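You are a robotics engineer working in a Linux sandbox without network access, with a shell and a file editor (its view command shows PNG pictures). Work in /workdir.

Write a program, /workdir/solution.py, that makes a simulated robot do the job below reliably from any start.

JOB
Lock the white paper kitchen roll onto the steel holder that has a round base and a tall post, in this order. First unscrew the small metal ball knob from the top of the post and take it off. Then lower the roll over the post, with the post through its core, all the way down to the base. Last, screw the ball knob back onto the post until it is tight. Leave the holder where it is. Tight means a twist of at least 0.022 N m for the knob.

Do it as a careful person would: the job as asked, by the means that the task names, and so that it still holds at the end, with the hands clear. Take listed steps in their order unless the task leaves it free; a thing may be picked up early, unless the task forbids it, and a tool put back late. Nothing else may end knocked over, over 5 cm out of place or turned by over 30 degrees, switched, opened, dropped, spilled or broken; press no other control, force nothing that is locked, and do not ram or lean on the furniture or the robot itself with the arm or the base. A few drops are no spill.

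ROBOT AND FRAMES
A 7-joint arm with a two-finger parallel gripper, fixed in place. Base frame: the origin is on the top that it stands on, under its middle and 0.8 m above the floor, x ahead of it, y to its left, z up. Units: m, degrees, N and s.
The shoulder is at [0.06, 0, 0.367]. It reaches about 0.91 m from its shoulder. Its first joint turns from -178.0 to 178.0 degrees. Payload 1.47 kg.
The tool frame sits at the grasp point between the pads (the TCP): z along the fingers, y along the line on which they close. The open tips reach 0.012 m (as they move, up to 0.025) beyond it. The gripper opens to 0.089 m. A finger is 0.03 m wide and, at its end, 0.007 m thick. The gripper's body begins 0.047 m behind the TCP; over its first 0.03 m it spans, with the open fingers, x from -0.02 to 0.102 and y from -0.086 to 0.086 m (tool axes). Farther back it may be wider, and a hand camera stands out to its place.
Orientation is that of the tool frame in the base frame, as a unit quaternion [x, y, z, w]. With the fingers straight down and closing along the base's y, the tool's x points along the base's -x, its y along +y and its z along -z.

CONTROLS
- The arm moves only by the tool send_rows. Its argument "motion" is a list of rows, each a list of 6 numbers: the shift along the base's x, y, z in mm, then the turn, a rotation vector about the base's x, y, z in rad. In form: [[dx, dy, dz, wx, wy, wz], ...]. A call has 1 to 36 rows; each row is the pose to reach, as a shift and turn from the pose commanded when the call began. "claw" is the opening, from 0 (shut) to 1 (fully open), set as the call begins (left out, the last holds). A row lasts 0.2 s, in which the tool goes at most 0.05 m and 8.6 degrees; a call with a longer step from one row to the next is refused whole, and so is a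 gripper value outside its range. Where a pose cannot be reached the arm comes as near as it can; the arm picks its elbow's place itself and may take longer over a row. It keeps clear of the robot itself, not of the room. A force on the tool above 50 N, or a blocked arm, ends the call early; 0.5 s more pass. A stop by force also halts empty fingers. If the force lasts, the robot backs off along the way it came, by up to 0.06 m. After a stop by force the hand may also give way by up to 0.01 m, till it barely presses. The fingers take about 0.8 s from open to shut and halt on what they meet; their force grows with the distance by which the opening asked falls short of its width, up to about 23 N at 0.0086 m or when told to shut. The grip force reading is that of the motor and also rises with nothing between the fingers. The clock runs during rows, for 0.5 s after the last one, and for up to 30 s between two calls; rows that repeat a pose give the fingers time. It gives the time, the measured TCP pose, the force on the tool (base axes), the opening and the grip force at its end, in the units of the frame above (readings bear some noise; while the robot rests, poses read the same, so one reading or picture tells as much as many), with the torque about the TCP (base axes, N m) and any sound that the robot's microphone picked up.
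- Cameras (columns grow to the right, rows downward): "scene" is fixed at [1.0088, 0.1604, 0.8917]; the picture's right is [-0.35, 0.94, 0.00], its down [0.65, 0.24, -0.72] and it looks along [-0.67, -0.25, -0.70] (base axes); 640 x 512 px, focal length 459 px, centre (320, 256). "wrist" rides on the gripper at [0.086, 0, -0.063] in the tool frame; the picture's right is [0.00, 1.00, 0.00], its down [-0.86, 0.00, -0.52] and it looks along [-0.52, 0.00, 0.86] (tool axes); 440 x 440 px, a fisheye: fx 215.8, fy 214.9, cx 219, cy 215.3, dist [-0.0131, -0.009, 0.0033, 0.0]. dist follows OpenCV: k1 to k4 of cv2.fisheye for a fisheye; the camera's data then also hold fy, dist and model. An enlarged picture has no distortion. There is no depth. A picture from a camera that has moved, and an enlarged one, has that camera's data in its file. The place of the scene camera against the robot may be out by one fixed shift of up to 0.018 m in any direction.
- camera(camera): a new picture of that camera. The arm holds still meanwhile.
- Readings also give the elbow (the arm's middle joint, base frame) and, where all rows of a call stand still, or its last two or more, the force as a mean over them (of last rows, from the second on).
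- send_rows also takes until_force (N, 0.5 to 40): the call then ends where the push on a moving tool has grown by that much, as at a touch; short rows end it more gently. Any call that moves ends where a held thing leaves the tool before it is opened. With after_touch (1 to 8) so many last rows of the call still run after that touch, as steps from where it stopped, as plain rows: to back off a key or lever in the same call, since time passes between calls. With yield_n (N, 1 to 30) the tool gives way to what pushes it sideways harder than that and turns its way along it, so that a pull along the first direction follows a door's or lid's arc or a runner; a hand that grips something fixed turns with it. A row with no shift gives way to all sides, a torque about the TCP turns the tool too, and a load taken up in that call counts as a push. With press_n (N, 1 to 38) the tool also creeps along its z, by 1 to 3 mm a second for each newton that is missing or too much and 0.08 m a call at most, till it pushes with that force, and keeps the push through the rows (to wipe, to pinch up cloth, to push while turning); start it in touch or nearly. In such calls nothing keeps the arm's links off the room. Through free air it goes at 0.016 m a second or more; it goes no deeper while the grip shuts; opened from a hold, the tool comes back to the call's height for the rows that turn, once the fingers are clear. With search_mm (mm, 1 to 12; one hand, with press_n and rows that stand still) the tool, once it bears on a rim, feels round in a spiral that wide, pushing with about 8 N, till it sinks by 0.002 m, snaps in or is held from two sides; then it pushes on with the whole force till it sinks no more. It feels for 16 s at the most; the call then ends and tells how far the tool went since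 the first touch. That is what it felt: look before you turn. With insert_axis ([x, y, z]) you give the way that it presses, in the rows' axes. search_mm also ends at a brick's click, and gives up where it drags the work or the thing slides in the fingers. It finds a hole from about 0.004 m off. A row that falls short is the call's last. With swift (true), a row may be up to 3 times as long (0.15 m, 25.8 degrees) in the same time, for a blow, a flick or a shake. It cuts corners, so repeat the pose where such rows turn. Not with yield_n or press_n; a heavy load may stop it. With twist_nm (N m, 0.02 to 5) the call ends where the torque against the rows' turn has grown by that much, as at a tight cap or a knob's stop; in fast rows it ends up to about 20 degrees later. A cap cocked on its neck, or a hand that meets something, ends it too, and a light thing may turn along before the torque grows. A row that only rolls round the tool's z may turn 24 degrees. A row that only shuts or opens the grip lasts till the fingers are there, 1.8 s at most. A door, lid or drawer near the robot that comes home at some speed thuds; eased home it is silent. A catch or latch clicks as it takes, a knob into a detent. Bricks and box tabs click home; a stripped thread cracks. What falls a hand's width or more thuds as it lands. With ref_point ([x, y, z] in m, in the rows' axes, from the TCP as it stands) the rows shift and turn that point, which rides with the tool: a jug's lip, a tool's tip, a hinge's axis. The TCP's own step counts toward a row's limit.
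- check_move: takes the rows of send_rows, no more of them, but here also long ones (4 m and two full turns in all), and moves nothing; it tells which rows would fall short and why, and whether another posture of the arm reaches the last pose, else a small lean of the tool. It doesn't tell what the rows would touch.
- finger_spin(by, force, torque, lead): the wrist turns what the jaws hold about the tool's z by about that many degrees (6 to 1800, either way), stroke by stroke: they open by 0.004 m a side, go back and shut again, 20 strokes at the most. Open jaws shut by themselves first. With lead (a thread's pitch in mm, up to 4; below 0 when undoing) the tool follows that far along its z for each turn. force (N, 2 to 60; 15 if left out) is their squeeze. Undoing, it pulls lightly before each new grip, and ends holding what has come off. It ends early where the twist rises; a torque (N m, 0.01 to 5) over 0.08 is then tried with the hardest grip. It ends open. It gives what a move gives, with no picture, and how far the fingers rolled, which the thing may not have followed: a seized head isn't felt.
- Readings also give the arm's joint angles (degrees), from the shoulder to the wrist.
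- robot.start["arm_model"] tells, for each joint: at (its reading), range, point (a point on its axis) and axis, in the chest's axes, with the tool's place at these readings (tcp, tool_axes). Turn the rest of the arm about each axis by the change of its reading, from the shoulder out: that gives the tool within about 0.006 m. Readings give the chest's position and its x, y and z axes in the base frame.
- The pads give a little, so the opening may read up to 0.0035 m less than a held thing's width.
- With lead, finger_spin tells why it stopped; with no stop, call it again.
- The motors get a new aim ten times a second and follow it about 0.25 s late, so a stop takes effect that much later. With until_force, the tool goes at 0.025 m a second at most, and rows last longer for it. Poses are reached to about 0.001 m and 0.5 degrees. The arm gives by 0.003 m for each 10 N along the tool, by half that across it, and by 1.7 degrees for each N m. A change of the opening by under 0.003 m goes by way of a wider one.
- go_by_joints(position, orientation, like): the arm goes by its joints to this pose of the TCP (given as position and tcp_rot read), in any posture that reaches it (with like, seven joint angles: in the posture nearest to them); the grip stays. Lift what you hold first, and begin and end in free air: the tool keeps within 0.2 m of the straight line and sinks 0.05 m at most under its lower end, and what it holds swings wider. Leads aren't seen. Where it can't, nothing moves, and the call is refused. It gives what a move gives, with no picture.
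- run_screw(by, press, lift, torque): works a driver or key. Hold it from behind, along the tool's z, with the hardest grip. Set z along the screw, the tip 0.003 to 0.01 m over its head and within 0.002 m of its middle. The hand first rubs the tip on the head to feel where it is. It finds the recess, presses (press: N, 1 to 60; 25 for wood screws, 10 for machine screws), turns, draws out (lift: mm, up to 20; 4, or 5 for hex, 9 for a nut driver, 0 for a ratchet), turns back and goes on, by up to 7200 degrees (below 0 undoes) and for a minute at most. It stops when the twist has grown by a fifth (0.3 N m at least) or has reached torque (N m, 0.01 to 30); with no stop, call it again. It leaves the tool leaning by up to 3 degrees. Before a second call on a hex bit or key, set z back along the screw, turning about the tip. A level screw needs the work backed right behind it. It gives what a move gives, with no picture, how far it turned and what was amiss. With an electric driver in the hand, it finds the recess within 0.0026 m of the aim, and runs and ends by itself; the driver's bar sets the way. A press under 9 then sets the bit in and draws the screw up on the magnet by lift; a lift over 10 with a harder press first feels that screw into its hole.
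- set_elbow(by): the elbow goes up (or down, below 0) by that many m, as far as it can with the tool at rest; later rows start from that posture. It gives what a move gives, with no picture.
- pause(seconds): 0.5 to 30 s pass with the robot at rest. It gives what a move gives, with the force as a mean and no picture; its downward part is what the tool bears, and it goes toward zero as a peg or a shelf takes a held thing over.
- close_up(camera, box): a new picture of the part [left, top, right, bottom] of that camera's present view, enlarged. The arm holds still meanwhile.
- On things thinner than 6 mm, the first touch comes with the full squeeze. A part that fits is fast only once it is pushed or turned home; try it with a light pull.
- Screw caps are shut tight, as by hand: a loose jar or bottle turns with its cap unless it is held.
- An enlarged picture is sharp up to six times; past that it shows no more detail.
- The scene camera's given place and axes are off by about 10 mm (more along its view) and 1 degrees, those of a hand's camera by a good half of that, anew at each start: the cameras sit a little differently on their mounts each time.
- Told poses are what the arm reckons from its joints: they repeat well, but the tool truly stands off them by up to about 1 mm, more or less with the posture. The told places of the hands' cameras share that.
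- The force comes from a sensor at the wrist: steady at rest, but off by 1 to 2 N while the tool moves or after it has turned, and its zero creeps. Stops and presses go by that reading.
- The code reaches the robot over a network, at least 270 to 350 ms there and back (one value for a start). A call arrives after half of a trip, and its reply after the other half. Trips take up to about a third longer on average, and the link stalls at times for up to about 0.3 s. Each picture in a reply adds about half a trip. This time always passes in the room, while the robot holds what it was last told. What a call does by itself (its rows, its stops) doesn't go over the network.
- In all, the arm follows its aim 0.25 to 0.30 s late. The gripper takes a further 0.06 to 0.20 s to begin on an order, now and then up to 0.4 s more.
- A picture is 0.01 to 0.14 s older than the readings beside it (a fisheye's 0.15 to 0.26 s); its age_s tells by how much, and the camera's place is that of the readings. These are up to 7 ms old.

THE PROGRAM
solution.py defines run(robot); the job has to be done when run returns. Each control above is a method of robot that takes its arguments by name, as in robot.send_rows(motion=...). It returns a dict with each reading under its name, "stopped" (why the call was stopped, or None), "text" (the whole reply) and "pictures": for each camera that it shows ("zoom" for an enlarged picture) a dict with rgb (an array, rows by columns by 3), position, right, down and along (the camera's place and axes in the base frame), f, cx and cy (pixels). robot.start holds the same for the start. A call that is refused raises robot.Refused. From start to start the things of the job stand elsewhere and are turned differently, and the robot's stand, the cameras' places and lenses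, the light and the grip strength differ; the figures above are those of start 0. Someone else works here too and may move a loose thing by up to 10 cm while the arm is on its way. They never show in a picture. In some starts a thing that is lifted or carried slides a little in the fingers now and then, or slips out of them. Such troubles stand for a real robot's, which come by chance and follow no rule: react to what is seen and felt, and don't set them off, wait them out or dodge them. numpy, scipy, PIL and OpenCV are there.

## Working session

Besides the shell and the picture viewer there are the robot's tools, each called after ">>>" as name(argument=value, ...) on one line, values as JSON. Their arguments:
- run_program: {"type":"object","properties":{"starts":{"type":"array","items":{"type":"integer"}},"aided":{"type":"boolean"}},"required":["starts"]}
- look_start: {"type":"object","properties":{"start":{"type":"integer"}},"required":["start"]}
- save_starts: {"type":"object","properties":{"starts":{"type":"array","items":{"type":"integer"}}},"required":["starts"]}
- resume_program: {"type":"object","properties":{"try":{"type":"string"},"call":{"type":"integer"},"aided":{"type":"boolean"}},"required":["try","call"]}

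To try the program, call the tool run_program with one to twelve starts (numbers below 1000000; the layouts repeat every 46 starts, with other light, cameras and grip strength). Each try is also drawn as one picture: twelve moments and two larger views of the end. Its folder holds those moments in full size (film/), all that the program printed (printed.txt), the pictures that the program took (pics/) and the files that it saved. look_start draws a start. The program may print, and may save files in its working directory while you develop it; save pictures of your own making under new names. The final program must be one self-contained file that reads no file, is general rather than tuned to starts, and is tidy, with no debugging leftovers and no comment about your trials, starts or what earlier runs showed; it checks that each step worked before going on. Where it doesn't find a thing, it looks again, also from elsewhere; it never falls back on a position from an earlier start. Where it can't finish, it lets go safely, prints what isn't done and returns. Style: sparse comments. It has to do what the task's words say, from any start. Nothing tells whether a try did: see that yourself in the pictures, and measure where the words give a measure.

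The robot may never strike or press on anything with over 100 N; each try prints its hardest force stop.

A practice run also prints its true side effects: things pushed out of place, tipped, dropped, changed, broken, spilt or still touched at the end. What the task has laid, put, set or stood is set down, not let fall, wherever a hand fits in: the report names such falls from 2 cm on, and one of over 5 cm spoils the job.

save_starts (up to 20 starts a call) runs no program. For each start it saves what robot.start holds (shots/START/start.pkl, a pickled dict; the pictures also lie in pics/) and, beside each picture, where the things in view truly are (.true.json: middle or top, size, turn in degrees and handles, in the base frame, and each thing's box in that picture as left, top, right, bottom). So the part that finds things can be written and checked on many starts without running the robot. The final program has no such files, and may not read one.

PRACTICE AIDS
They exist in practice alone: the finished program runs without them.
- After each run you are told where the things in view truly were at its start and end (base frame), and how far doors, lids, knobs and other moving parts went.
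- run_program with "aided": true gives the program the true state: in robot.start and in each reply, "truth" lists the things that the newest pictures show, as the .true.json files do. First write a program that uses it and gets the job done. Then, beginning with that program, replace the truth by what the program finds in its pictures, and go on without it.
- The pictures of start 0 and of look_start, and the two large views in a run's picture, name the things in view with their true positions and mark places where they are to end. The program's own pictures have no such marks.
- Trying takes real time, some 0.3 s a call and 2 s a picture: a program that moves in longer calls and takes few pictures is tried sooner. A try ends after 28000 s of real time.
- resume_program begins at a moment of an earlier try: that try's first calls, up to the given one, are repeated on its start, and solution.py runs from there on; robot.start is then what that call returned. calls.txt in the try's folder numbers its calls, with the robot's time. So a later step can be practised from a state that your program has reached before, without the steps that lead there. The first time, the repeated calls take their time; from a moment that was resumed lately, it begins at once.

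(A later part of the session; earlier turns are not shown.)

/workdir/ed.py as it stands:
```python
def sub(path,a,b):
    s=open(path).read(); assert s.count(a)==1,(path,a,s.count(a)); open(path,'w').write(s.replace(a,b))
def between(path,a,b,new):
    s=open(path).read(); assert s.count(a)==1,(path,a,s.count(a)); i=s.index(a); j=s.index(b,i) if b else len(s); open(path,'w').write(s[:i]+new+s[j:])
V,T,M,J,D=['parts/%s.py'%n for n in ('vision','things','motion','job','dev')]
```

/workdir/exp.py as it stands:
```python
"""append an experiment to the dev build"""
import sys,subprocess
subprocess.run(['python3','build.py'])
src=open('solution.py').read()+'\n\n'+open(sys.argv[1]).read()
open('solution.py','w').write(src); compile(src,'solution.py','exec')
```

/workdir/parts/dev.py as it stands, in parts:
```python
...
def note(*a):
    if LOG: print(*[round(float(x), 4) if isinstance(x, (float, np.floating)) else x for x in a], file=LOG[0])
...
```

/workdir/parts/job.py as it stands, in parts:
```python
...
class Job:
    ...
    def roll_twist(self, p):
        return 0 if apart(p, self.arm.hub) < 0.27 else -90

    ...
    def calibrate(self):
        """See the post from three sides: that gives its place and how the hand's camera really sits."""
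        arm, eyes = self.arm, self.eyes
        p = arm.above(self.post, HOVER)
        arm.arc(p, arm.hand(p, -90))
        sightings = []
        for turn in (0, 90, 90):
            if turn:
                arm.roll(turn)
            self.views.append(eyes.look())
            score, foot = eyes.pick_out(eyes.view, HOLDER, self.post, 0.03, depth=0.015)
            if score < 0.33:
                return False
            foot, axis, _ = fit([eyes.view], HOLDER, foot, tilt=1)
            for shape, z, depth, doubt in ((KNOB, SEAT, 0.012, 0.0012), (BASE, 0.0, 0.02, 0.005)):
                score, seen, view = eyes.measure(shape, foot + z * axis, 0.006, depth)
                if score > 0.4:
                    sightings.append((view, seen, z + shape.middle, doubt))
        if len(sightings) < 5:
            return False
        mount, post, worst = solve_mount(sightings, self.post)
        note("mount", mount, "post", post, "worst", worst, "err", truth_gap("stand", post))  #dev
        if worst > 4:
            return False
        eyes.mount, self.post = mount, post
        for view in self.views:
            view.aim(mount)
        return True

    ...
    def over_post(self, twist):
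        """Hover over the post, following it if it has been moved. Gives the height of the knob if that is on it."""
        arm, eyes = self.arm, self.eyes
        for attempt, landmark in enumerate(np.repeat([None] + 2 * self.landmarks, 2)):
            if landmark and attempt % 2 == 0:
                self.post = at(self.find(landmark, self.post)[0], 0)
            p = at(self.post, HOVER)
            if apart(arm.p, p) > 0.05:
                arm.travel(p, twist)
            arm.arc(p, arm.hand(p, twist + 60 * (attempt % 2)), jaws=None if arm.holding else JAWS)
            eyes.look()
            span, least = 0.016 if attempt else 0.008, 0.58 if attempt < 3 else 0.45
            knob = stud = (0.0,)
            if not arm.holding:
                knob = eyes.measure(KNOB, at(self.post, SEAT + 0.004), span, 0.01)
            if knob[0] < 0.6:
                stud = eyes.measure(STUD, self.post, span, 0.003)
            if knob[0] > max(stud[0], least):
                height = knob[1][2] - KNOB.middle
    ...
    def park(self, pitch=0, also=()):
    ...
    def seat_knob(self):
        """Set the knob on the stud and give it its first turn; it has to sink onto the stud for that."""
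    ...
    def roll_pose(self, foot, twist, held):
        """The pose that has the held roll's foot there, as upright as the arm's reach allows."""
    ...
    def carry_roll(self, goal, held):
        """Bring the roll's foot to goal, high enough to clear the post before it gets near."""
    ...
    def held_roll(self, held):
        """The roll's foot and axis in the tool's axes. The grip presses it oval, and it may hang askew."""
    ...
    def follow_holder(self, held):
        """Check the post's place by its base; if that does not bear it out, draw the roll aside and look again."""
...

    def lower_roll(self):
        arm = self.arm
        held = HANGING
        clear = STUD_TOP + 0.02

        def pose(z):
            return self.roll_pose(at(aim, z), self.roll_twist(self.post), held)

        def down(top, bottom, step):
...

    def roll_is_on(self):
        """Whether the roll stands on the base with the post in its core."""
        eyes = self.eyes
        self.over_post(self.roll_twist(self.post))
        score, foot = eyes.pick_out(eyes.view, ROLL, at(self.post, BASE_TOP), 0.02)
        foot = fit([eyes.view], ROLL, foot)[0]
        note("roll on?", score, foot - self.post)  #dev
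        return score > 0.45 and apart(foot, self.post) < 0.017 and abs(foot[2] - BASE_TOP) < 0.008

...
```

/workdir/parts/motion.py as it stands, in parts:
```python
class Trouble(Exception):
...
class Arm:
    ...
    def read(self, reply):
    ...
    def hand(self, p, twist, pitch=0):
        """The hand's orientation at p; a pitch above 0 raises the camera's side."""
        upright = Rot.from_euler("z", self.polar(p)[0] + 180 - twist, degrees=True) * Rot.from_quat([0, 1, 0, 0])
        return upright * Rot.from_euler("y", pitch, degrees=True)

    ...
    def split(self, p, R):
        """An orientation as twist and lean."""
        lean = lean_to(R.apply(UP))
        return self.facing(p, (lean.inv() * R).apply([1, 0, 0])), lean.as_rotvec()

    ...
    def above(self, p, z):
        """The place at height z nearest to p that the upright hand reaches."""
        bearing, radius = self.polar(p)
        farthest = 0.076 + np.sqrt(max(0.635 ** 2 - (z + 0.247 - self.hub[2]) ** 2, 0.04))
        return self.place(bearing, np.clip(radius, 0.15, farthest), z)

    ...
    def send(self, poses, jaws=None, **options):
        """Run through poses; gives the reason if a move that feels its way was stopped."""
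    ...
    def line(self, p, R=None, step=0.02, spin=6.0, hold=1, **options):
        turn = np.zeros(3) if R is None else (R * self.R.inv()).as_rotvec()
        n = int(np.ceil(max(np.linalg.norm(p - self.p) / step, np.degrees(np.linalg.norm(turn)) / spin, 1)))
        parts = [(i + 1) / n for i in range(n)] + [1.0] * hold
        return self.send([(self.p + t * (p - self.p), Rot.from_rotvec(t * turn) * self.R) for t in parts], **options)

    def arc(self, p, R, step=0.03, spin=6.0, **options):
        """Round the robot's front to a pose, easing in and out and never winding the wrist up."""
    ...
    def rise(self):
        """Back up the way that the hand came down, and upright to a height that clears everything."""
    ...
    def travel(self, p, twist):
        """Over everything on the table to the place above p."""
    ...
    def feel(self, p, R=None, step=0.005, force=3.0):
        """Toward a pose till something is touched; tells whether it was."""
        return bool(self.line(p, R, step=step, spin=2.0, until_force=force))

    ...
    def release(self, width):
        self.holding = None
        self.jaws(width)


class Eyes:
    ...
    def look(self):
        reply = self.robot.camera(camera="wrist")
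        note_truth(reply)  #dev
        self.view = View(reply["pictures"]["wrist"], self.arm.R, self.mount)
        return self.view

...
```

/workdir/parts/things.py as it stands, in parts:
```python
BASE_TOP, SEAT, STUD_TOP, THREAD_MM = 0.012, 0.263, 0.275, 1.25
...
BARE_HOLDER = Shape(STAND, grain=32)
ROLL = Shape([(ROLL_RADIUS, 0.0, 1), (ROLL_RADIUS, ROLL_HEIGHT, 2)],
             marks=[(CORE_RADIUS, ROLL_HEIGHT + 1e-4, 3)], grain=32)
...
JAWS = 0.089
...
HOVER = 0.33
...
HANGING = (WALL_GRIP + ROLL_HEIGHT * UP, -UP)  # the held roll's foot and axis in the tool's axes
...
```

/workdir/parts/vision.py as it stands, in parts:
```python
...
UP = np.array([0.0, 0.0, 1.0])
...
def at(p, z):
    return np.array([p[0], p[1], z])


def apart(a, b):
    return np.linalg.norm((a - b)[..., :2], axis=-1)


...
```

```bash
cd /workdir; cat parts/motion.py parts/things.py parts/dev.py; cat build.py; cat ex/moved.py
```

```text
class Trouble(Exception):
    pass


class NoRoom(Trouble):
    pass


class Lost(Trouble):
    def __init__(self, thing, place):
        super().__init__(f"the {thing} slipped out of the fingers")
        self.place = at(place, 0)


def lean_to(direction, start=-UP):
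    """The smallest turn that takes start to direction."""
    hinge = np.cross(start, direction)
    return Rot.from_rotvec(unit(hinge) * np.arctan2(np.linalg.norm(hinge), start @ direction))


def eased(rows):
    """Shares of a way that takes about so many rows, starting and ending gently."""
    n = int(np.ceil(rows)) + 2
    pace = np.minimum(np.minimum(np.arange(1, n + 1), np.arange(n, 0, -1)), 3)
    return list(np.cumsum(pace) / pace.sum()) + [1.0]


class Arm:
    """Moves in absolute poses. At a twist of 0 the hand's camera is on the side away from the robot."""

    def __init__(self, robot):
        self.robot = robot
        self.hub = np.array(robot.start["chest position"]) + robot.start["arm_model"]["point"][1]
        self.holding = None
        self.trail = []
        self.read(robot.start)

    def read(self, reply):
        self.joints = reply["joint angles"]
        self.p = np.array(reply["position"], float)
        self.R = Rot.from_quat(reply["tcp_rot"])
        self.opening = reply["opening"]
        self.torque = np.array(reply["ft_torque"], float)
        stopped = reply["stopped"] or ""
        note_reply(reply)  #dev
        if self.holding and (self.opening < 0.012 or "left the tool" in stopped):
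            thing, self.holding = self.holding, None
            raise Lost(thing, self.p)
        return stopped

    def polar(self, p):
        return np.degrees(np.arctan2(p[1] - self.hub[1], p[0] - self.hub[0])), apart(p, self.hub)

    def place(self, bearing, radius, z):
        a = np.radians(bearing)
        return at(self.hub + radius * np.array([np.cos(a), np.sin(a), 0]), z)

    def outward(self, p):
        return unit((p - self.hub) * [1, 1, 0])

    def leaning(self, p, lean):
        """The turn that swings the fingers outward by lean degrees."""
        return Rot.from_rotvec(np.cross(self.outward(p), UP) * np.radians(lean))

    def hand(self, p, twist, pitch=0):
        """The hand's orientation at p; a pitch above 0 raises the camera's side."""
        upright = Rot.from_euler("z", self.polar(p)[0] + 180 - twist, degrees=True) * Rot.from_quat([0, 1, 0, 0])
        return upright * Rot.from_euler("y", pitch, degrees=True)

    def facing(self, p, direction):
        """The twist that has the camera on that side of the hand."""
        return wrap(self.polar(p)[0] - np.degrees(np.arctan2(direction[1], direction[0])))

    def split(self, p, R):
        """An orientation as twist and lean."""
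        lean = lean_to(R.apply(UP))
        return self.facing(p, (lean.inv() * R).apply([1, 0, 0])), lean.as_rotvec()

    @property
    def twist(self):
        return self.joints[6] + wrap(self.split(self.p, self.R)[0] - self.joints[6])

    def wrist(self, p, R):
        along, out = R.apply(UP), self.outward(p)
        return p - 0.247 * along - 0.076 * unit(out - (out @ along) * along)

    def reaches(self, p, R):
        back = p - R.apply([0, 0, 0.247])
        return np.linalg.norm(self.wrist(p, R) - self.hub) < 0.637 and (back[2] > 0.2 or np.hypot(*back[:2]) > 0.25)

    def above(self, p, z):
        """The place at height z nearest to p that the upright hand reaches."""
        bearing, radius = self.polar(p)
        farthest = 0.076 + np.sqrt(max(0.635 ** 2 - (z + 0.247 - self.hub[2]) ** 2, 0.04))
        return self.place(bearing, np.clip(radius, 0.15, farthest), z)

    def gap(self, way, R, pillars):
        """The least room that hand and forearm leave to upright (place, radius, top) things along a way."""
        wrist = self.wrist(way[-1], R)
        forearm = wrist + np.outer([0, 0.08, 0.16, 0.24], unit(self.hub + 0.3 * UP - wrist)) - way[-1]
        balls = np.vstack([R.apply(HAND[:, :3]), 0.5 * (forearm[0] - 0.16 * R.apply(UP)), forearm])
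        radii = np.r_[HAND[:, 3], 0.055, 0.065, 0.05, 0.05, 0.05]
        balls = balls + np.linspace(way[:-1], way[1:], 10).reshape(-1, 1, 3)
        return min(np.min(np.hypot(np.maximum(apart(balls, place) - radius, 0), np.maximum(balls[..., 2] - top, 0))
                          - radii) for place, radius, top in pillars)

    def rows(self, poses):
        return [np.r_[(p - self.p) * 1000, (R * self.R.inv()).as_rotvec()].tolist() for p, R in poses]

    def can_go(self, poses):
        text = self.robot.check_move(motion=self.rows(poses))["text"]
        note("check", text[:150])  #dev
        return "fall short" not in text

    def send(self, poses, jaws=None, **options):
        """Run through poses; gives the reason if a move that feels its way was stopped."""
        feeling = bool(options)
        if jaws is not None:
            options["claw"] = float(np.clip(jaws / JAWS, 0, 1))
        poses = dev_drop(self, poses)  #dev
        elbow_moves = [-0.015, -0.03, 0.05]
        while poses:
            n = 1
            while n < min(36, len(poses)) and (poses[n][1] * self.R.inv()).magnitude() < 2.9:
                n += 1
            stopped = self.read(self.robot.send_rows(motion=self.rows(poses[:n]), **options))
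            if "robot's body" in stopped:
                if not elbow_moves:
                    raise NoRoom("the arm is in its own way")
                self.read(self.robot.set_elbow(by=elbow_moves.pop(0)))
            if "robot's body" in stopped or "left the tool" in stopped:
                n = int(np.argmin(np.linalg.norm(np.array(self.rows(poses[:n])) * np.repeat([1, 300], 3), axis=1)))
            elif stopped and feeling or "press_n" in options:
                return stopped
            elif stopped:
                raise Trouble(f"the arm was {stopped}")
            elif np.linalg.norm(poses[n - 1][0] - self.p) > 0.015:
                raise NoRoom("the arm did not get where it was sent")
            poses = poses[n:]
        return ""

    def line(self, p, R=None, step=0.02, spin=6.0, hold=1, **options):
        turn = np.zeros(3) if R is None else (R * self.R.inv()).as_rotvec()
        n = int(np.ceil(max(np.linalg.norm(p - self.p) / step, np.degrees(np.linalg.norm(turn)) / spin, 1)))
        parts = [(i + 1) / n for i in range(n)] + [1.0] * hold
        return self.send([(self.p + t * (p - self.p), Rot.from_rotvec(t * turn) * self.R) for t in parts], **options)

    def arc(self, p, R, step=0.03, spin=6.0, **options):
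        """Round the robot's front to a pose, easing in and out and never winding the wrist up."""
        a = np.r_[self.polar(self.p), self.p[2], self.twist, self.split(self.p, self.R)[1]]
        twist, lean = self.split(p, R)
        d = np.r_[self.polar(p), p[2], twist, lean] - a
        length = np.hypot(np.radians(d[0]) * max(a[1], a[1] + d[1]), np.hypot(d[1], d[2]))
        angle = abs(d[0] - d[3]) + np.degrees(np.linalg.norm(d[4:]))
        poses = []
        for t in eased(max(length / step, angle / spin, abs(d[0]) / spin)):
            c = a + t * d
            q = self.place(*c[:3])
            poses.append((q, Rot.from_rotvec(c[4:]) * self.hand(q, c[3])))
        return self.send(poses, **options)

    def roll(self, by, pivot=None, spin=18.0, **options):
        """Turn the hand clockwise, seen from above, about the upright through pivot."""
        pivot = self.p if pivot is None else pivot
        n = int(np.ceil(abs(by) / spin)) or 1
        turns = [Rot.from_euler("z", -by * min(i / n, 1), degrees=True) for i in range(1, n + 2)]
        return self.send([(pivot + turn.apply(self.p - pivot), turn * self.R) for turn in turns], **options)

    def by_joints(self, p, twist):
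        """To an upright pose with the elbow up, if there is a way."""
        try:
            stopped = self.read(self.robot.go_by_joints(
                position=p.tolist(), orientation=self.hand(p, twist).as_quat().tolist(),
                like=[float(self.polar(p)[0]), 0, 0, 100, 0, 100, float(twist)]))
        except self.robot.Refused:
            note("by_joints refused", p, twist)  #dev
            return False
        if stopped:
            raise Trouble(f"the arm was {stopped}")
        return True

    def rise(self):
        """Back up the way that the hand came down, and upright to a height that clears everything."""
        while self.trail:
            p, R = self.trail.pop()
            if p[2] > self.p[2]:
                with suppress(NoRoom):
                    self.line(p, R)
        z = HOVER if self.holding == "knob" else TRAVEL
        if self.p[2] < z - 0.005 or self.R.apply(UP)[2] > -0.98:
            p, twist = self.above(self.p, max(z, self.p[2])), np.clip(self.twist, -170, 170)
            try:
                self.arc(p, self.hand(p, twist))
            except NoRoom:
                if not any(self.by_joints(at(p, height), turn) for height in (p[2], 0.5) for turn in (twist, 0)):
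                    raise
        return z

    def travel(self, p, twist):
        """Over everything on the table to the place above p."""
        goal = self.above(p, self.rise())
        if not self.holding:
            if self.opening < 0.04:
                self.jaws(JAWS)
            if self.by_joints(goal, twist):
                return
            bearing = self.polar(self.p)[0]
            if abs(bearing) > 110:
                # Behind the mast: draw the hand in and pass inside it.
                for radius in (0.3, 0.15):
                    any(self.by_joints(self.place(bearing + more, radius, 0.5), 0) for more in (0, 30, -30))
                self.by_joints(self.place(np.clip(bearing, -80, 80), 0.15, 0.5), 0)
                if self.by_joints(goal, twist):
                    return
        self.arc(goal, self.hand(goal, twist))

    def settle(self, p, R):
        for _ in range(2):
            if np.linalg.norm(p - self.p) > 0.0005 or (R * self.R.inv()).magnitude() > 0.006:
                self.line(p, R, step=0.006, spin=3.0)

    def feel(self, p, R=None, step=0.005, force=3.0):
        """Toward a pose till something is touched; tells whether it was."""
        return bool(self.line(p, R, step=step, spin=2.0, until_force=force))

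    def jaws(self, width):
        self.send([(self.p, self.R)] * 6, jaws=width)

    def grip(self, thing, least, most):
        """Shut the fingers; they open again unless they meet something of that width."""
        width = self.opening
        self.jaws(0)
        if least < self.opening < most:
            self.holding = thing
        else:
            self.jaws(max(width, 0.045))
        return bool(self.holding)

    def release(self, width):
        self.holding = None
        self.jaws(width)


class Eyes:
    def __init__(self, arm):
        self.arm, self.robot = arm, arm.robot
        self.mount = np.zeros(6)
        self.view = None

    def scene(self):
        return View(self.robot.camera(camera="scene")["pictures"]["scene"])

    def look(self):
        reply = self.robot.camera(camera="wrist")
        note_truth(reply)  #dev
        self.view = View(reply["pictures"]["wrist"], self.arm.R, self.mount)
        return self.view

    def close_up(self, point, radius):
        """An enlarged picture of what lies within radius of a point in the last view."""
        size = len(self.view.rgb)
        half = int(np.clip(self.view.pic["f"] * radius / np.linalg.norm(point - self.view.eye), 36, 0.3 * size))
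        u, v = np.clip(self.view.project(point), half, size - half).astype(int).tolist()
        reply = self.robot.close_up(camera="wrist", box=[u - half, v - half, u + half, v + half])
        return View(reply["pictures"]["zoom"], self.arm.R, self.mount)

    def pick_out(self, view, shape, centre, span, depth=0.006):
        """The likeliest place of an upright thing within span of centre: (score, foot)."""
        step = max(2 * np.linalg.norm(centre + shape.z[-1] * UP - view.eye) / view.pic["f"], span / 150)
        found = search(view, shape, centre, span, step, blur=1.2, gap=0.015)
        best = max((snap(view, shape, foot, UP, 2 * step, depth) for _, foot in found),
                   key=first, default=(0.0, centre))
        note("pick_out", name_of(shape), [round(f[0], 2) for f in found], round(best[0], 2), best[1])  #dev
        return best

    def measure(self, shape, foot, span, depth):
        """An upright thing's middle from a close-up: (score, middle, that view)."""
        size = np.hypot(shape.r.max(), 0.5 * (shape.z[-1] - shape.z[0]))
        view = self.close_up(foot + shape.middle * UP, 1.25 * size + span)
        score, foot = snap(view, shape, foot, UP, span, depth)
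        foot, _, share = fit([view], shape, foot, shift=[max(depth, 0.003)] * 3, reach=3)
        note("measure", name_of(shape), round(score, 2), round(share, 2), foot)  #dev
        return score, foot + shape.middle * UP, view

    def fallen_roll(self, centre, span):
        """The likeliest place of a roll on its side in the last view: (score, middle, axis)."""
        view = self.view
        tone = cv2.GaussianBlur(view.rgb.min(2).astype(np.float32), (0, 0), 1)
        white = (tone * view.valid / np.percentile(tone, 97)).astype(np.float32)
        step = 2 * np.linalg.norm(centre - view.eye) / view.pic["f"]
        found = []
        for axis in compass(48)[:24]:
            half = FALLEN_ROLL.middle * axis
            found += [(score, foot, axis) for score, foot in search(
                view, FALLEN_ROLL, at(centre, ROLL_RADIUS) - half, span, step, axis, blur=1.5, keep=1,
                where=lambda p: view.sample(white, view.project(p + half + 0.02 * compass(8))).min() > 0.55)]
        best = max((refine(view, FALLEN_ROLL, foot, axis, shift=(0.01, 0.01, 0.004), tilt=4, reach=5)
                    for _, foot, axis in sorted(found, key=first)[-6:]), key=first, default=(0.0, centre, UP))
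        note("fallen roll", *best, true_pose("roll"))  #dev
        return best

    def shiny_balls(self, centre, span):
        """The middles of steely, knob-sized things round centre, the likeliest first."""
        view = self.close_up(centre, span + 0.01)
        step = 2 * np.linalg.norm(centre - view.eye) / view.pic["f"]
        found = search(view, KNOB, centre, span, step, blur=1.2, keep=14, gap=0.02)
        note("shiny", [round(score, 2) for score, _ in found])  #dev
        middles = [foot + KNOB.middle * UP for score, foot in found if score > 0.3]
        return [middle for middle in middles if steely(view, middle) == 1]

    def knob_pose(self, guess, span):
        """How a loose knob lies, from a close-up: (score, middle, axis from its hole to its top)."""
        view = self.close_up(guess, 0.025 + span)
        reach = max(0.002 * view.pic["f"] / np.linalg.norm(guess - view.eye), 3)
        fits = []
        for axis in [UP, -UP, *compass(16)]:
            foot = guess - KNOB.middle * axis
            for foot in (foot, snap(view, LOOSE_KNOB, foot, axis, span, 0.03)[1]):
                score, middle, found = refine(view, LOOSE_KNOB, foot, axis, shift=[0.006] * 3,
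                                              tilt=2 if axis[2] else 8, reach=reach)
                score = 0.65 * score + 0.35 * ringed(view, KNOB, middle - KNOB.middle * found, found)
                fits.append((score, middle, found))
        score, middle, axis = max(fits, key=first)
        score *= steely(view, middle)
        note("knob pose", round(score, 2), middle, axis, true_pose("knob"))  #dev
        return score, middle, unit(axis * (UP if abs(axis[2]) > 0.7 else 1 - UP))


BASE_TOP, SEAT, STUD_TOP, THREAD_MM = 0.012, 0.263, 0.275, 1.25
ROLL_HEIGHT, ROLL_RADIUS, CORE_RADIUS = 0.225, 0.0488, 0.0197
BALL = [(0.0118, 0.0), (0.0160, 0.0102), (0.0160, 0.0197), (0.0102, 0.025)]
STAND = [(0.072, 0.0, 1), (0.071, 0.011, 1), (0.006, 0.014, 2), (0.006, 0.262, 0)]

KNOB = Shape([(r, z, 1) for r, z in BALL])
LOOSE_KNOB = Shape([(r, z, 1) for r, z in BALL], marks=[(0.0098, 0.0251, 1), (0.0045, -1e-4, 2)])
BASE = Shape([(0.072, 0.0, 0), (0.069, BASE_TOP, 0)], marks=[(0.069, BASE_TOP + 1e-4, 1)])
STUD = Shape([(0.006, 0.245, 1), (0.006, 0.262, 1), (0.004, 0.264, 1), (0.004, STUD_TOP, 1)],
             marks=[(0.004, STUD_TOP + 1e-4, 2)])
HOLDER = Shape(STAND + [(r, z + SEAT, 3) for r, z in BALL], grain=32)
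BARE_HOLDER = Shape(STAND, grain=32)
ROLL = Shape([(ROLL_RADIUS, 0.0, 1), (ROLL_RADIUS, ROLL_HEIGHT, 2)],
             marks=[(CORE_RADIUS, ROLL_HEIGHT + 1e-4, 3)], grain=32)
HELD_ROLL = Shape([(ROLL_RADIUS, 0.0, 1), (ROLL_RADIUS, 0.01, 2), (ROLL_RADIUS, ROLL_HEIGHT, 0)],
                  marks=[(ROLL_RADIUS, ROLL_HEIGHT + 1e-4, 3), (CORE_RADIUS, ROLL_HEIGHT + 1e-4, 4)])
FALLEN_ROLL = Shape([(ROLL_RADIUS, 0.0, 1), (ROLL_RADIUS, 0.001, 2), (ROLL_RADIUS, ROLL_HEIGHT, 3)], grain=32)

JAWS = 0.089
TRAVEL = 0.40
HOVER = 0.33
KNOB_GRIP = 0.0265
WALL_GRIP = np.array([0.0, 0.032, 0.003])
HANGING = (WALL_GRIP + ROLL_HEIGHT * UP, -UP)  # the held roll's foot and axis in the tool's axes
PITCHES = (-22, 55)

# The hand as balls in the tool's axes: x, y, z, radius.
HAND = np.array([(0, side * y, z, r) for side in (1, -1) for y, z, r in
                 ((0.028, 0.008, 0.015), (0.035, -0.012, 0.016), (0.05, -0.035, 0.02),
                  (0.064, -0.062, 0.022), (0.032, -0.062, 0.022), (0.03, -0.09, 0.03))]
                + [(0, 0, -0.062, 0.022), (0.04, 0, -0.07, 0.022), (0.082, 0, -0.07, 0.025), (0, 0, -0.095, 0.036),
                   (0, 0, -0.125, 0.042), (0, 0, -0.16, 0.044), (0, 0, -0.2, 0.046), (0, 0, -0.24, 0.048)])


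import traceback
np.set_printoptions(precision=4, suppress=True, linewidth=200)
LOG = []; TRUTH = {}
def note_start(robot):
    LOG.append(open("log.txt", "w", buffering=1)); note_truth(robot.start)
def note(*a):
    if LOG: print(*[round(float(x), 4) if isinstance(x, (float, np.floating)) else x for x in a], file=LOG[0])
def note_truth(reply):
    for t in reply.get("truth") or []: TRUTH[t["name"].split()[-1]] = t
def note_reply(r):
    note_truth(r)
    note("  .", r["t"], r["position"], "J", [round(j) for j in r["joint angles"]], "F", r.get("mean force", r["contact_force"]), "T", r["ft_torque"][2], "op", r["opening"], (r["stopped"] or "")[:60], r.get("fingers rolled", ""), [str(r[k])[:90] for k in r if "sound" in k or "reach" in k] or "",
         [(k, t["centre"], t["tilt"], t["yaw"]) for k, t in TRUTH.items() if k in ("roll", "knob", "stand") and r["stopped"]] or "")
def truth_gap(name, p):
    return (np.array(p) - TRUTH[name]["centre"])[:2] if name in TRUTH else None
def truth_tool(name, arm, dz):
    return (arm.R.inv().apply(np.array(TRUTH[name]["centre"]) + [0, 0, dz] - arm.p), TRUTH[name]["tilt"]) if name in TRUTH else None
def note_trace():
    note(traceback.format_exc())
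def name_of(shape):
    return next((k for k, v in globals().items() if v is shape), "?")
def true_pose(name):
    t = TRUTH.get(name); return t and (t["centre"], t["tilt"], t["yaw"])
STATE = {"step": "", "drop": None}
DROPS = {}
RESUME = None
def dev_step(job, name):
    note("STEP", name); STATE["step"] = name.split()[0]
    if name.startswith("finding"):
        STATE["drop"] = DROPS.get(round(job.robot.start["position"][0], 4))
def dev_resume(job, steps):
    return RESUME(job, steps) if RESUME else steps
def dev_drop(arm, poses):
    """test of the recoveries: let go once, at a share of the first level carry of a step"""
    plan = STATE["drop"]
    if plan and arm.holding and plan[0] == STATE["step"] and apart(poses[-1][0], arm.p) > 0.08:
        STATE["drop"] = None
        arm.send(poses[:max(1, int(plan[1] * len(poses)))])
        note("TEST DROP")
        arm.robot.send_rows(motion=[[0] * 6] * 4, claw=min((arm.opening + 0.02) / JAWS, 1)); arm.jaws(0)
    return poses
import sys
dev='final' not in sys.argv
src=''.join(open(f'parts/{n}.py').read() for n in ['vision','things']+(['dev'] if dev else [])+['motion','job'])
if not dev: src=''.join(l for l in src.splitlines(True) if not l.rstrip().endswith('#dev'))
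open('solution.py','w').write(src); compile(src,'solution.py','exec'); print(len(src.splitlines()),'lines')
def RESUME(job, steps):
    rng=np.random.default_rng(abs(int(job.robot.start["position"][0]*1e4)))
    def off(): a=rng.uniform(0,6.28); return 0.098*np.array([np.cos(a),np.sin(a),0])
    def wrap_(k,step):
        def go():
            if k==1: job.post=job.post+off()
            if k==2: job.post=job.post+off(); job.roll=job.roll+off()
            if k==3: job.knob=job.knob+off(); job.post=job.roll=job.post+off()
            note("SHIFTED",job.post,job.roll,job.knob); step()
        return go
    return [(wrap_(k,s),n) for k,(s,n) in enumerate(steps)]
```

```bash
cd /workdir; cat sm.sh; grep -n "SHIFTED\|base off\|held roll\|blocked\|left to\|stud off\|on post" runs/048_start6/log.txt | cut -c1-220; awk '/base off/{f=1} f' runs/048_start6/log.txt | tail -42 | cut -c1-260
```

```text
#!/bin/bash
# short story of a run
grep -E "^(STEP|LOST|TEST|knob pose|knob err|fallen|turn in|approach|touched|twist stop|blocked|left to|roll on|turns|mount|check would|base off|on post|held knob|by_joints)|Trouble:" runs/$1/log.txt | cut -c1-${2:-150}
3:SHIFTED None None None
27:SHIFTED [ 0.2338 -0.1317  0.    ] [ 0.4674 -0.4455  0.    ] None
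43:on post 0.263 [ 0.0026 -0.0056  0.    ] [-0.0001 -0.0008]
149:SHIFTED [ 0.1639 -0.2777  0.    ] [ 0.5436 -0.3777  0.    ] [ 0.3709 -0.2612  0.    ]
179:held roll 0.716 [0.0053 0.0332 0.226 ] [-0.0147 -0.0022 -0.9999] mid [0.0036 0.033  0.1136] true (array([0.0015, 0.0326, 0.1157]), 1)
181:base off [-0.0057  0.0018  0.    ] 0.0773
186:base off [-0.0184  0.0993  0.    ] 0.8181
193:left to fall 0.0949
199:    note("SHIFTED",job.post,job.roll,job.knob); step()
base off [-0.0057  0.0018  0.    ] 0.0773
  . 490.1 [0.1562, -0.2453, 0.5232] J [-63, -37, -3, 117, -3, 101, -86] F [0.0, -0.1, -1.8] T 0.01 op 0.03    
  . 492.9 [0.0503, -0.2869, 0.5216] J [-74, -34, -10, 114, -7, 99, -82] F [-0.2, 0.1, -1.8] T 0.01 op 0.03    
pick_out BASE [0.75, 0.41, 0.33, 0.3] 0.78 [ 0.1461 -0.1806  0.0062]
measure BASE 0.82 0.62 [ 0.1455 -0.1785  0.0003]
base off [-0.0184  0.0993  0.    ] 0.8181
  . 500.6 [0.1741, -0.1617, 0.5094] J [-91, -53, 15, 124, 13, 108, -14] F [-0.4, 0.4, -2.0] T 0.01 op 0.0293    
  . 505.1 [0.1742, -0.1632, 0.4738] J [-91, -56, 16, 132, 14, 104, -14] F [0.5, 0.0, -1.5] T -0.01 op 0.0293    
  . 512.1 [0.1735, -0.1628, 0.334] J [-87, -64, 22, 158, 20, 86, -14] F [0.0, -0.2, -1.4] T 0.0 op 0.0293 stopped in row 30: the force on the tool changed by as much    [('stand', [0.149, -0.18, 0.138], 0, 63.0), ('roll', [0.144, -0.174, 0.212], 1, 116.0), ('k
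  . 513.4 [0.1739, -0.1623, 0.3335] J [-87, -64, 22, 158, 20, 86, -14] F [0.3, 0.3, -1.4] T 0.0 op 0.0293 stopped in row 2: the force on the tool changed by as much a   [('stand', [0.149, -0.18, 0.138], 0, 63.0), ('roll', [0.143, -0.173, 0.211], 2, 116.0), ('k
  . 514.8 [0.1743, -0.1625, 0.3333] J [-86, -64, 22, 158, 20, 86, -14] F [-0.1, -0.1, -1.0] T 0.0 op 0.0293 stopped in row 2: the force on the tool changed by as much a   [('stand', [0.149, -0.18, 0.138], 0, 63.0), ('roll', [0.144, -0.173, 0.211], 2, 116.0), (
  . 516.4 [0.1745, -0.1625, 0.3331] J [-86, -64, 22, 158, 19, 86, -14] F [0.3, -0.4, -0.3] T 0.0 op 0.0293 stopped in row 4: the force on the tool changed by as much a   [('stand', [0.149, -0.18, 0.138], 0, 63.0), ('roll', [0.144, -0.173, 0.211], 2, 117.0), ('
left to fall 0.0949
Traceback (most recent call last):
  File "solution.py", line 1553, in run
    step()
    ~~~~^^
  File "solution.py", line 1574, in go
    note("SHIFTED",job.post,job.roll,job.knob); step()
                                                ~~~~^^
  File "solution.py", line 1511, in put_roll_on
    self.lower_roll()
    ~~~~~~~~~~~~~~~^^
  File "solution.py", line 1401, in lower_roll
    raise Trouble("the roll sticks on the post")
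<run_path>.Trouble: the roll sticks on the post

  . 521.3 [0.1724, -0.1576, 0.5223] J [-89, -53, 14, 122, 12, 109, -13] F [0.0, 0.3, -1.7] T 0.0 op 0.0293    
  . 523.0 [0.1739, -0.1576, 0.5226] J [-89, -53, 14, 122, 12, 109, -12] F [0.2, 0.3, -1.8] T 0.0 op 0.0293    
  . 528.4 [0.4504, -0.412, 0.5229] J [-67, 32, 42, 46, -22, 108, 13] F [0.4, 0.0, -1.6] T 0.01 op 0.0293    
  . 536.5 [0.4503, -0.4115, 0.3439] J [-82, 24, 44, 90, -17, 73, 14] F [0.3, 0.1, -0.9] T -0.01 op 0.0293    
  . 541.6 [0.4514, -0.4122, 0.2488] J [-81, 29, 41, 99, -21, 60, 17] F [-0.8, 0.7, 0.4] T 0.0 op 0.0 stopped in row 21: the held thing left the tool; the command   [('stand', [0.149, -0.18, 0.138], 0, 63.0), ('roll', [0.425, -0.431, 0.112], 0, 131.0), ('knob',
```

```bash
cd /workdir; ls -d runs/*_start6 runs/*_start52 runs/*_start98 2>/dev/null; for r in $(ls -d runs/*_start52 runs/*_start6 | sort| tail -4); do echo $r; grep -B5 "left to fall" $r/log.txt | cut -c1-330 | head -7; done; ls runs/048_start6 runs/048_start6/film; grep -n "512.1\|513.4" runs/048_start6/calls.txt
```

```text
runs/011_start6
runs/013_start6
runs/024_start6
runs/041_start52
runs/048_start6
runs/013_start6
  . 348.3 [0.1785, -0.1657, 0.4782] J [-51, -52, -2, 132, -1, 100, 12] F [-0.1, -0.1, -2.1] T 0.01 op 0.0308    
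  . 355.2 [0.1776, -0.1654, 0.3311] J [-49, -60, -4, 160, -4, 80, 13] F [0.3, -0.5, -1.2] T 0.0 op 0.0308    
  . 357.2 [0.1819, -0.1628, 0.3149] J [-48, -59, -4, 162, -3, 77, 13] F [-0.8, 0.0, -1.4] T 0.0 op 0.0308    
  . 360.1 [0.1817, -0.1629, 0.27] J [-49, -58, -4, 169, -4, 69, 13] F [0.1, -0.2, -1.9] T -0.01 op 0.0308    
  . 363.9 [0.1822, -0.1633, 0.2558] J [-49, -57, -5, 171, -4, 66, 13] F [0.6, 0.3, -0.2] T 0.0 op 0.0308 stopped in row 15: the force on the tool changed by as much    [('stand', [0.149, -0.18, 0.138], 0, 63.0), ('roll', [0.153, -0.177, 0.14], 0, 126.0), ('knob', [0.415, -0.292, 0.013], 0, -48.0)]
left to fall 0.0135
runs/024_start6
  . 403.9 [0.1785, -0.1663, 0.4743] J [-50, -51, -2, 132, -2, 100, 12] F [0.0, 0.1, -1.5] T 0.0 op 0.0312    
  . 410.8 [0.1784, -0.1666, 0.3277] J [-48, -59, -5, 160, -4, 79, 14] F [0.1, -0.2, -1.6] T 0.0 op 0.0312    
  . 412.8 [0.1815, -0.1626, 0.3121] J [-48, -60, -4, 163, -4, 77, 14] F [0.1, 0.2, -1.4] T 0.0 op 0.0312    
  . 415.9 [0.182, -0.164, 0.2665] J [-48, -57, -5, 169, -5, 68, 14] F [-0.2, 0.0, -1.5] T 0.0 op 0.0312    
  . 419.1 [0.1825, -0.1639, 0.2561] J [-48, -56, -5, 170, -5, 66, 14] F [0.2, 0.1, -1.6] T -0.01 op 0.0312 stopped in row 12: the force on the tool changed by as much    [('stand', [0.149, -0.181, 0.138], 0, 62.0), ('roll', [0.153, -0.178, 0.14], 0, 107.0), ('knob', [0.367, -0.275, 0.013], 0, -95.0)]
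left to fall 0.0171
runs/041_start52
  . 342.0 [0.1786, -0.1647, 0.4754] J [-50, -52, -2, 132, -2, 100, 13] F [0.0, 0.2, -1.5] T 0.0 op 0.0313    
  . 348.9 [0.1783, -0.1632, 0.3286] J [-50, -60, -3, 160, -3, 79, 13] F [0.2, 0.0, -1.5] T 0.0 op 0.0313    
  . 350.8 [0.1812, -0.1611, 0.3127] J [-49, -60, -3, 163, -3, 77, 12] F [-0.1, 0.0, -1.6] T 0.0 op 0.0313    
  . 353.6 [0.1821, -0.1607, 0.2675] J [-49, -58, -3, 169, -4, 69, 13] F [-0.4, -0.1, -1.6] T -0.01 op 0.0313    
  . 357.4 [0.1824, -0.1615, 0.2543] J [-49, -57, -3, 171, -4, 66, 13] F [0.1, 0.0, -1.7] T 0.0 op 0.0313 stopped in row 14: the force on the tool changed by as much    [('stand', [0.149, -0.18, 0.138], 0, 63.0), ('roll', [0.153, -0.177, 0.138], 0, 125.0), ('knob', [0.369, -0.269, 0.013], 0, -95.0)]
left to fall 0.0146
runs/048_start6
  . 505.1 [0.1742, -0.1632, 0.4738] J [-91, -56, 16, 132, 14, 104, -14] F [0.5, 0.0, -1.5] T -0.01 op 0.0293    
  . 512.1 [0.1735, -0.1628, 0.334] J [-87, -64, 22, 158, 20, 86, -14] F [0.0, -0.2, -1.4] T 0.0 op 0.0293 stopped in row 30: the force on the tool changed by as much    [('stand', [0.149, -0.18, 0.138], 0, 63.0), ('roll', [0.144, -0.174, 0.212], 1, 116.0), ('knob', [0.371, -0.261, 0.013], 0, -137.0)]
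  . 513.4 [0.1739, -0.1623, 0.3335] J [-87, -64, 22, 158, 20, 86, -14] F [0.3, 0.3, -1.4] T 0.0 op 0.0293 stopped in row 2: the force on the tool changed by as much a   [('stand', [0.149, -0.18, 0.138], 0, 63.0), ('roll', [0.143, -0.173, 0.211], 2, 116.0), ('knob', [0.371, -0.261, 0.013], 0, -137.0)]
  . 514.8 [0.1743, -0.1625, 0.3333] J [-86, -64, 22, 158, 20, 86, -14] F [-0.1, -0.1, -1.0] T 0.0 op 0.0293 stopped in row 2: the force on the tool changed by as much a   [('stand', [0.149, -0.18, 0.138], 0, 63.0), ('roll', [0.144, -0.173, 0.211], 2, 116.0), ('knob', [0.371, -0.261, 0.013], 0, -137.0)]
  . 516.4 [0.1745, -0.1625, 0.3331] J [-86, -64, 22, 158, 19, 86, -14] F [0.3, -0.4, -0.3] T 0.0 op 0.0293 stopped in row 4: the force on the tool changed by as much a   [('stand', [0.149, -0.18, 0.138], 0, 63.0), ('roll', [0.144, -0.173, 0.211], 2, 117.0), ('knob', [0.371, -0.261, 0.013], 0, -137.0)]
left to fall 0.0949
runs/048_start6:
calls.txt
film
film.png
log.txt
pics
printed.txt
solution.py

runs/048_start6/film:
00_0s.png
01_10s.png
02_26s.png
03_40s.png
04_58s.png
05_69s.png
06_285s.png
07_319s.png
08_383s.png
09_432s.png
10_512s.png
11_542s.png
138:138 512.1 s send_rows
139:139 513.4 s send_rows
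```

View /workdir/runs/048_start6/film/10_512s.png

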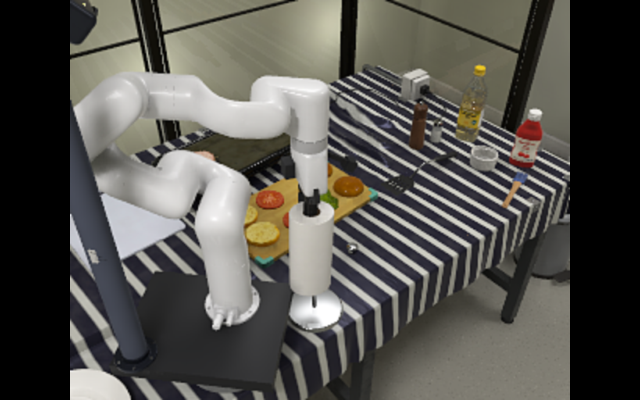

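```bash
cd /workdir; sed -n 170,192p runs/048_start6/log.txt | cut -c1-200; cat runs/048_start6/printed.txt
```

```text
pick_out ROLL [0.66, 0.08, 0.07, 0.05] 0.66 [ 0.4263 -0.4321  0.0034]
roll err [ 0.0004 -0.0013] [ 0.4264 -0.4323  0.    ]
  . 469.7 [0.405, -0.4072, 0.2778] J [-53, 15, 3, 107, -1, 59, -89] F [0.1, -0.2, 0.5] T 0.01 op 0.0661    
  . 471.0 [0.4046, -0.4062, 0.2784] J [-53, 14, 3, 107, -1, 59, -89] F [0.0, -0.5, 0.1] T 0.0 op 0.0661    
  . 474.3 [0.4039, -0.4062, 0.2278] J [-52, 18, 3, 111, -2, 51, -89] F [-0.1, 0.3, -0.5] T 0.0 op 0.0661    
  . 477.1 [0.4045, -0.4064, 0.2286] J [-52, 18, 3, 111, -2, 51, -89] F [0.36, 0.15, 1.3] T 0.0 op 0.0304    
  . 479.0 [0.4038, -0.4061, 0.2475] J [-52, 17, 3, 110, -1, 54, -89] F [0.1, 0.3, -2.2] T -0.01 op 0.0304    
  . 481.6 [0.4029, -0.4074, 0.308] J [-52, 13, 2, 104, -1, 63, -90] F [-0.3, 0.1, -2.0] T 0.01 op 0.0304    
  . 486.9 [0.1532, -0.2477, 0.5229] J [-63, -37, -4, 116, -2, 101, -87] F [0.0, -0.2, -1.9] T 0.0 op 0.03    
held roll 0.716 [0.0053 0.0332 0.226 ] [-0.0147 -0.0022 -0.9999] mid [0.0036 0.033  0.1136] true (array([0.0015, 0.0326, 0.1157]), 1)
measure BASE 0.08 0.06 [ 0.1583 -0.2758  0.0004]
base off [-0.0057  0.0018  0.    ] 0.0773
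  . 490.1 [0.1562, -0.2453, 0.5232] J [-63, -37, -3, 117, -3, 101, -86] F [0.0, -0.1, -1.8] T 0.01 op 0.03    
  . 492.9 [0.0503, -0.2869, 0.5216] J [-74, -34, -10, 114, -7, 99, -82] F [-0.2, 0.1, -1.8] T 0.01 op 0.03    
pick_out BASE [0.75, 0.41, 0.33, 0.3] 0.78 [ 0.1461 -0.1806  0.0062]
measure BASE 0.82 0.62 [ 0.1455 -0.1785  0.0003]
base off [-0.0184  0.0993  0.    ] 0.8181
  . 500.6 [0.1741, -0.1617, 0.5094] J [-91, -53, 15, 124, 13, 108, -14] F [-0.4, 0.4, -2.0] T 0.01 op 0.0293    
  . 505.1 [0.1742, -0.1632, 0.4738] J [-91, -56, 16, 132, 14, 104, -14] F [0.5, 0.0, -1.5] T -0.01 op 0.0293    
  . 512.1 [0.1735, -0.1628, 0.334] J [-87, -64, 22, 158, 20, 86, -14] F [0.0, -0.2, -1.4] T 0.0 op 0.0293 stopped in row 30: the force on the tool changed by as much    [('stand', [0.149, -0.18, 0.138
  . 513.4 [0.1739, -0.1623, 0.3335] J [-87, -64, 22, 158, 20, 86, -14] F [0.3, 0.3, -1.4] T 0.0 op 0.0293 stopped in row 2: the force on the tool changed by as much a   [('stand', [0.149, -0.18, 0.138
  . 514.8 [0.1743, -0.1625, 0.3333] J [-86, -64, 22, 158, 20, 86, -14] F [-0.1, -0.1, -1.0] T 0.0 op 0.0293 stopped in row 2: the force on the tool changed by as much a   [('stand', [0.149, -0.18, 0.1
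  . 516.4 [0.1745, -0.1625, 0.3331] J [-86, -64, 22, 158, 19, 86, -14] F [0.3, -0.4, -0.3] T 0.0 op 0.0293 stopped in row 4: the force on the tool changed by as much a   [('stand', [0.149, -0.18, 0.13
Looking for the knob: the knob slipped out of the fingers.
Looking for the roll: the roll slipped out of the fingers.
Not done: lowering the roll over the post; screwing the knob back on tight (the roll sticks on the post).
The hand could not be taken clear (the roll slipped out of the fingers).
```

```bash
cd /workdir; cat > solution.py <<'E'
def run(robot):
    def show(tag, r):
        print(tag, r["position"], r["contact_force"], r["ft_torque"], [round(j) for j in r["joint angles"]], r["elbow"], r["stopped"], [(t["name"][-5:], t["centre"], t["tilt"]) for t in r.get("truth", []) if t["name"][-4:] in ("roll",)])
    show("start", robot.start)
    r = robot.send_rows(motion=[[0,0,-1*i,0,0,0] for i in range(1,9)], until_force=6); show("down", r); print(r["text"][:600])
    r = robot.send_rows(motion=[[0,0,5,0,0,0]]*2); show("up", r)
    r = robot.send_rows(motion=[[4,-5,0,0,0,0]]*3); show("side", r)
    r = robot.send_rows(motion=[[0,0,-2*i,0,0,0] for i in range(1,15)], until_force=4); show("down", r)
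    robot.camera(camera="wrist")
E
```

```text
(no output)
```

>>> resume_program(try="048_start6", call=138, aided=true)

```text
start 6: the program ran to its end; ended at 523 s after 5 calls; force stops 0; side effects: roll stand roll on the floor; roll stand roll was dropped, not set down; picture: runs/049_start6/film.png
truly, at the start (base frame, m): kitchen roll stand middle [0.149, -0.18, 0.138], turned 63.0 degrees; kitchen roll middle [0.47, -0.444, 0.113], turned -126.0 degrees; knob middle [0.149, -0.18, 0.275], turned 63.0 degrees
truly, at the end (base frame, m): kitchen roll stand middle [0.15, -0.181, 0.138], turned 62.0 degrees; kitchen roll middle [0.122, -0.602, -0.75], turned 68.0 degrees; knob middle [0.378, -0.266, 0.013], turned -94.0 degrees; bun bottom middle [0.379, 0.0, 0.028]; tomato slice middle [0.462, -0.095, 0.022]
start [0.1743, -0.1629, 0.3262] [0.1, -0.3, 0.0] [0.05, 0.02, 0.0] [-87, -64, 23, 159, 20, 85, -14] [0.0681, 0.2439, 0.5379] None [(' roll', [0.122, -0.602, -0.75], 90)]
down [0.1742, -0.1622, 0.318] [0.1, 0.0, 0.0] [0.01, 0.01, -0.01] [-87, -64, 23, 160, 21, 84, -14] [0.0659, 0.245, 0.5371] None [(' roll', [0.122, -0.602, -0.75], 90)]
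t: 515.8
position: [0.1742, -0.1622, 0.318]
tcp_rot: [0.845, -0.535, -0.008, -0.006]
contact_force: [0.1, 0.0, 0.0]
ft_torque: [0.01, 0.01, -0.01]
opening: 0.0
gripper_force: 21.4
joint angles: [-86.6, -64.5, 23.3, 160.2, 20.9, 84.0, -14.1]
elbow: [0.0659, 0.245, 0.5371]
joints allow a turn about the tool's z of: [150.0, -20.0]
chest position: [0.0001, -0.0001, 0.3672]
chest axes: [[1.0, 0.0, 0.0], [0.0, 1.0, 0.0], [0.0, 0.0, 1.0]]
up [0.1742, -0.1621, 0.3229] [-0.2, -0.1, 0.0] [0.01, -0.03, 0.0] [-87, -64, 23, 159, 20, 85, -14] [0.066, 0.2439, 0.5372] None [(' roll', [0.122, -0.602, -0.75], 90)]
side [0.178, -0.1679, 0.323] [-0.1, 0.2, 0.0] [-0.04, -0.01, -0.01] [-87, -63, 24, 159, 21, 84, -14] [0.0681, 0.239, 0.544] None [(' roll', [0.122, -0.602, -0.75], 90)]
down [0.1781, -0.1671, 0.2944] [0.5, 0.0, 0.2] [0.0, 0.08, 0.01] [-86, -63, 26, 163, 23, 79, -14] [0.0669, 0.24, 0.543] None [(' roll', [0.122, -0.602, -0.75], 90)]
```

```bash
cd /workdir; cp -r parts old/parts_048; cat > /tmp/e.py <<'E'
from ed import *
s=open(J).read()
a=s.index("    def lower_roll(self):"); b=s.index("    def roll_is_on(self):")
new='''    def thread_roll(self, aim, held):
        """Lower the held roll over the post; tells whether it went down. If not, it is raised again."""
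        arm = self.arm

        def pose(z, aside=0.0):
            return self.roll_pose(at(aim + aside, z), self.roll_twist(self.post), held)

        def down(top, bottom, step):
            return [pose(z) for z in np.linspace(top, bottom, int((top - bottom) / step) + 2)[1:]]

        arm.arc(*pose(STUD_TOP + 0.008), step=0.015, spin=3)
        if not arm.send(down(STUD_TOP + 0.008, SEAT - 0.015, 0.002), until_force=3):
            self.landmarks = [ROLL, BARE_HOLDER]
            arm.send(down(SEAT - 0.015, 0.10, 0.005), until_force=4)

            # Make way for the post beside the finger in the core, then go on till the roll or the hand meets the holder.
            aside = self.post - aim + arm.R.apply([0, -0.0045, 0]) * [1, 1, 0]
            arm.feel(*pose(0.085, aside), force=4)
            arm.feel(*pose(0.04, aside), force=4)
            arm.feel(*pose(BASE_TOP - 0.004, aside), step=0.0012)
        z = (arm.p + arm.R.apply(held[0]))[2]
        note("left to fall", z - BASE_TOP)  #dev
        if z > BASE_TOP + 0.04:
            arm.send(down(STUD_TOP + 0.02, z, 0.008)[::-1] + 2 * [pose(STUD_TOP + 0.02)])
        return z <= BASE_TOP + 0.04

    def lower_roll(self):
        arm = self.arm
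        held = HANGING
        self.carry_roll(at(self.post, STUD_TOP + 0.02), held)
        for nudge in ((0, 0), (0, 0), (1, 0), (-1, 0), (0, 1), (0, -1)):
            self.eyes.look()
            held = self.held_roll(held)
            self.follow_holder(held)
            if self.thread_roll(self.post + arm.R.apply(np.r_[nudge, 0]) * [0.005, 0.005, 0], held):
                break
        else:
            raise Trouble("the roll does not go down over the post")
        arm.line(arm.p + 0.001 * UP)
        arm.holding = None
        arm.line(arm.p + arm.R.apply([0, -0.003, 0]) * [1, 1, 0], step=0.001, hold=4, jaws=arm.opening + 0.008)
        arm.line(at(arm.p, HOVER), step=0.008)
        self.roll = self.post

'''
open(J,'w').write(s[:a]+new+s[b:])
E
python3 /tmp/e.py; grep -n "aside = self.post - aim" parts/job.py
```

```text
630:            aside = self.post - aim + arm.R.apply([0, -0.0045, 0]) * [1, 1, 0]
```

```bash
cd /workdir; cat > /tmp/e.py <<'E'
from ed import *
sub(J,"""            # Make way for the post beside the finger in the core, then go on till the roll or the hand meets the holder.
            aside = self.post - aim + arm.R.apply([0, -0.0045, 0]) * [1, 1, 0]
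""","""            # Make way for the post beside the finger in the core, then go on till roll or hand meets the holder.
            aside = arm.R.apply([0, -0.0045, 0]) * [1, 1, 0]
""")
sub(J,"""            p = at(self.post, HOVER)
            if apart(arm.p, p) > 0.05:
                arm.travel(p, twist)
            arm.arc(p, arm.hand(p, twist + 60 * (attempt % 2)), jaws=None if arm.holding else JAWS)
""","""            p = arm.above(self.post, HOVER)
            with suppress(NoRoom):
                if apart(arm.p, p) > 0.05:
                    arm.travel(p, twist)
                arm.arc(p, arm.hand(p, twist + 60 * (attempt % 2)), jaws=None if arm.holding else JAWS)
""")
sub(J,"""        arm = self.arm
        if arm.holding == "knob":
            try:
                self.park()
            except NoRoom:
                self.seat_knob()
        elif arm.holding:
            foot = arm.p + arm.R.apply(HANGING[0])
            arm.line(*self.roll_pose(at(foot, STUD_TOP + 0.02), arm.split(foot, arm.R)[0], HANGING), step=0.01)
            self.carry_roll(at(self.roll, STUD_TOP + 0.02), HANGING)
            arm.feel(*self.roll_pose(at(self.roll, -0.003), self.roll_twist(self.post), HANGING))
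            arm.release(0.045)
        arm.rise()
""","""        arm = self.arm
        with suppress(Lost):
            if arm.holding == "knob":
                try:
                    self.park()
                except NoRoom:
                    self.seat_knob()
            elif arm.holding:
                foot = arm.p + arm.R.apply(HANGING[0])
                arm.line(*self.roll_pose(at(foot, STUD_TOP + 0.02), arm.split(foot, arm.R)[0], HANGING), step=0.01)
                self.carry_roll(at(self.roll, STUD_TOP + 0.02), HANGING)
                arm.feel(*self.roll_pose(at(self.roll, -0.003), self.roll_twist(self.post), HANGING))
                arm.release(0.045)
        arm.rise()
""")
E
python3 /tmp/e.py; python3 - <<'E'
import numpy as np
for z in (0.33,):
    print(0.076 + np.sqrt(0.635**2-(z+0.247-0.367)**2))
E
grep -h "^mount" runs/04[124]*/log.txt | awk -F'post' '{print $2}' | tr -d '[]' | awk '{r=sqrt(($1-0.06)^2+$2^2); print r}' | sort -n | sed -n '1p;2p;$p'; python3 exp.py ex/moved.py
```

```text
0.6752703897240376
0.167238
0.193597
0.623847
1566 lines
```

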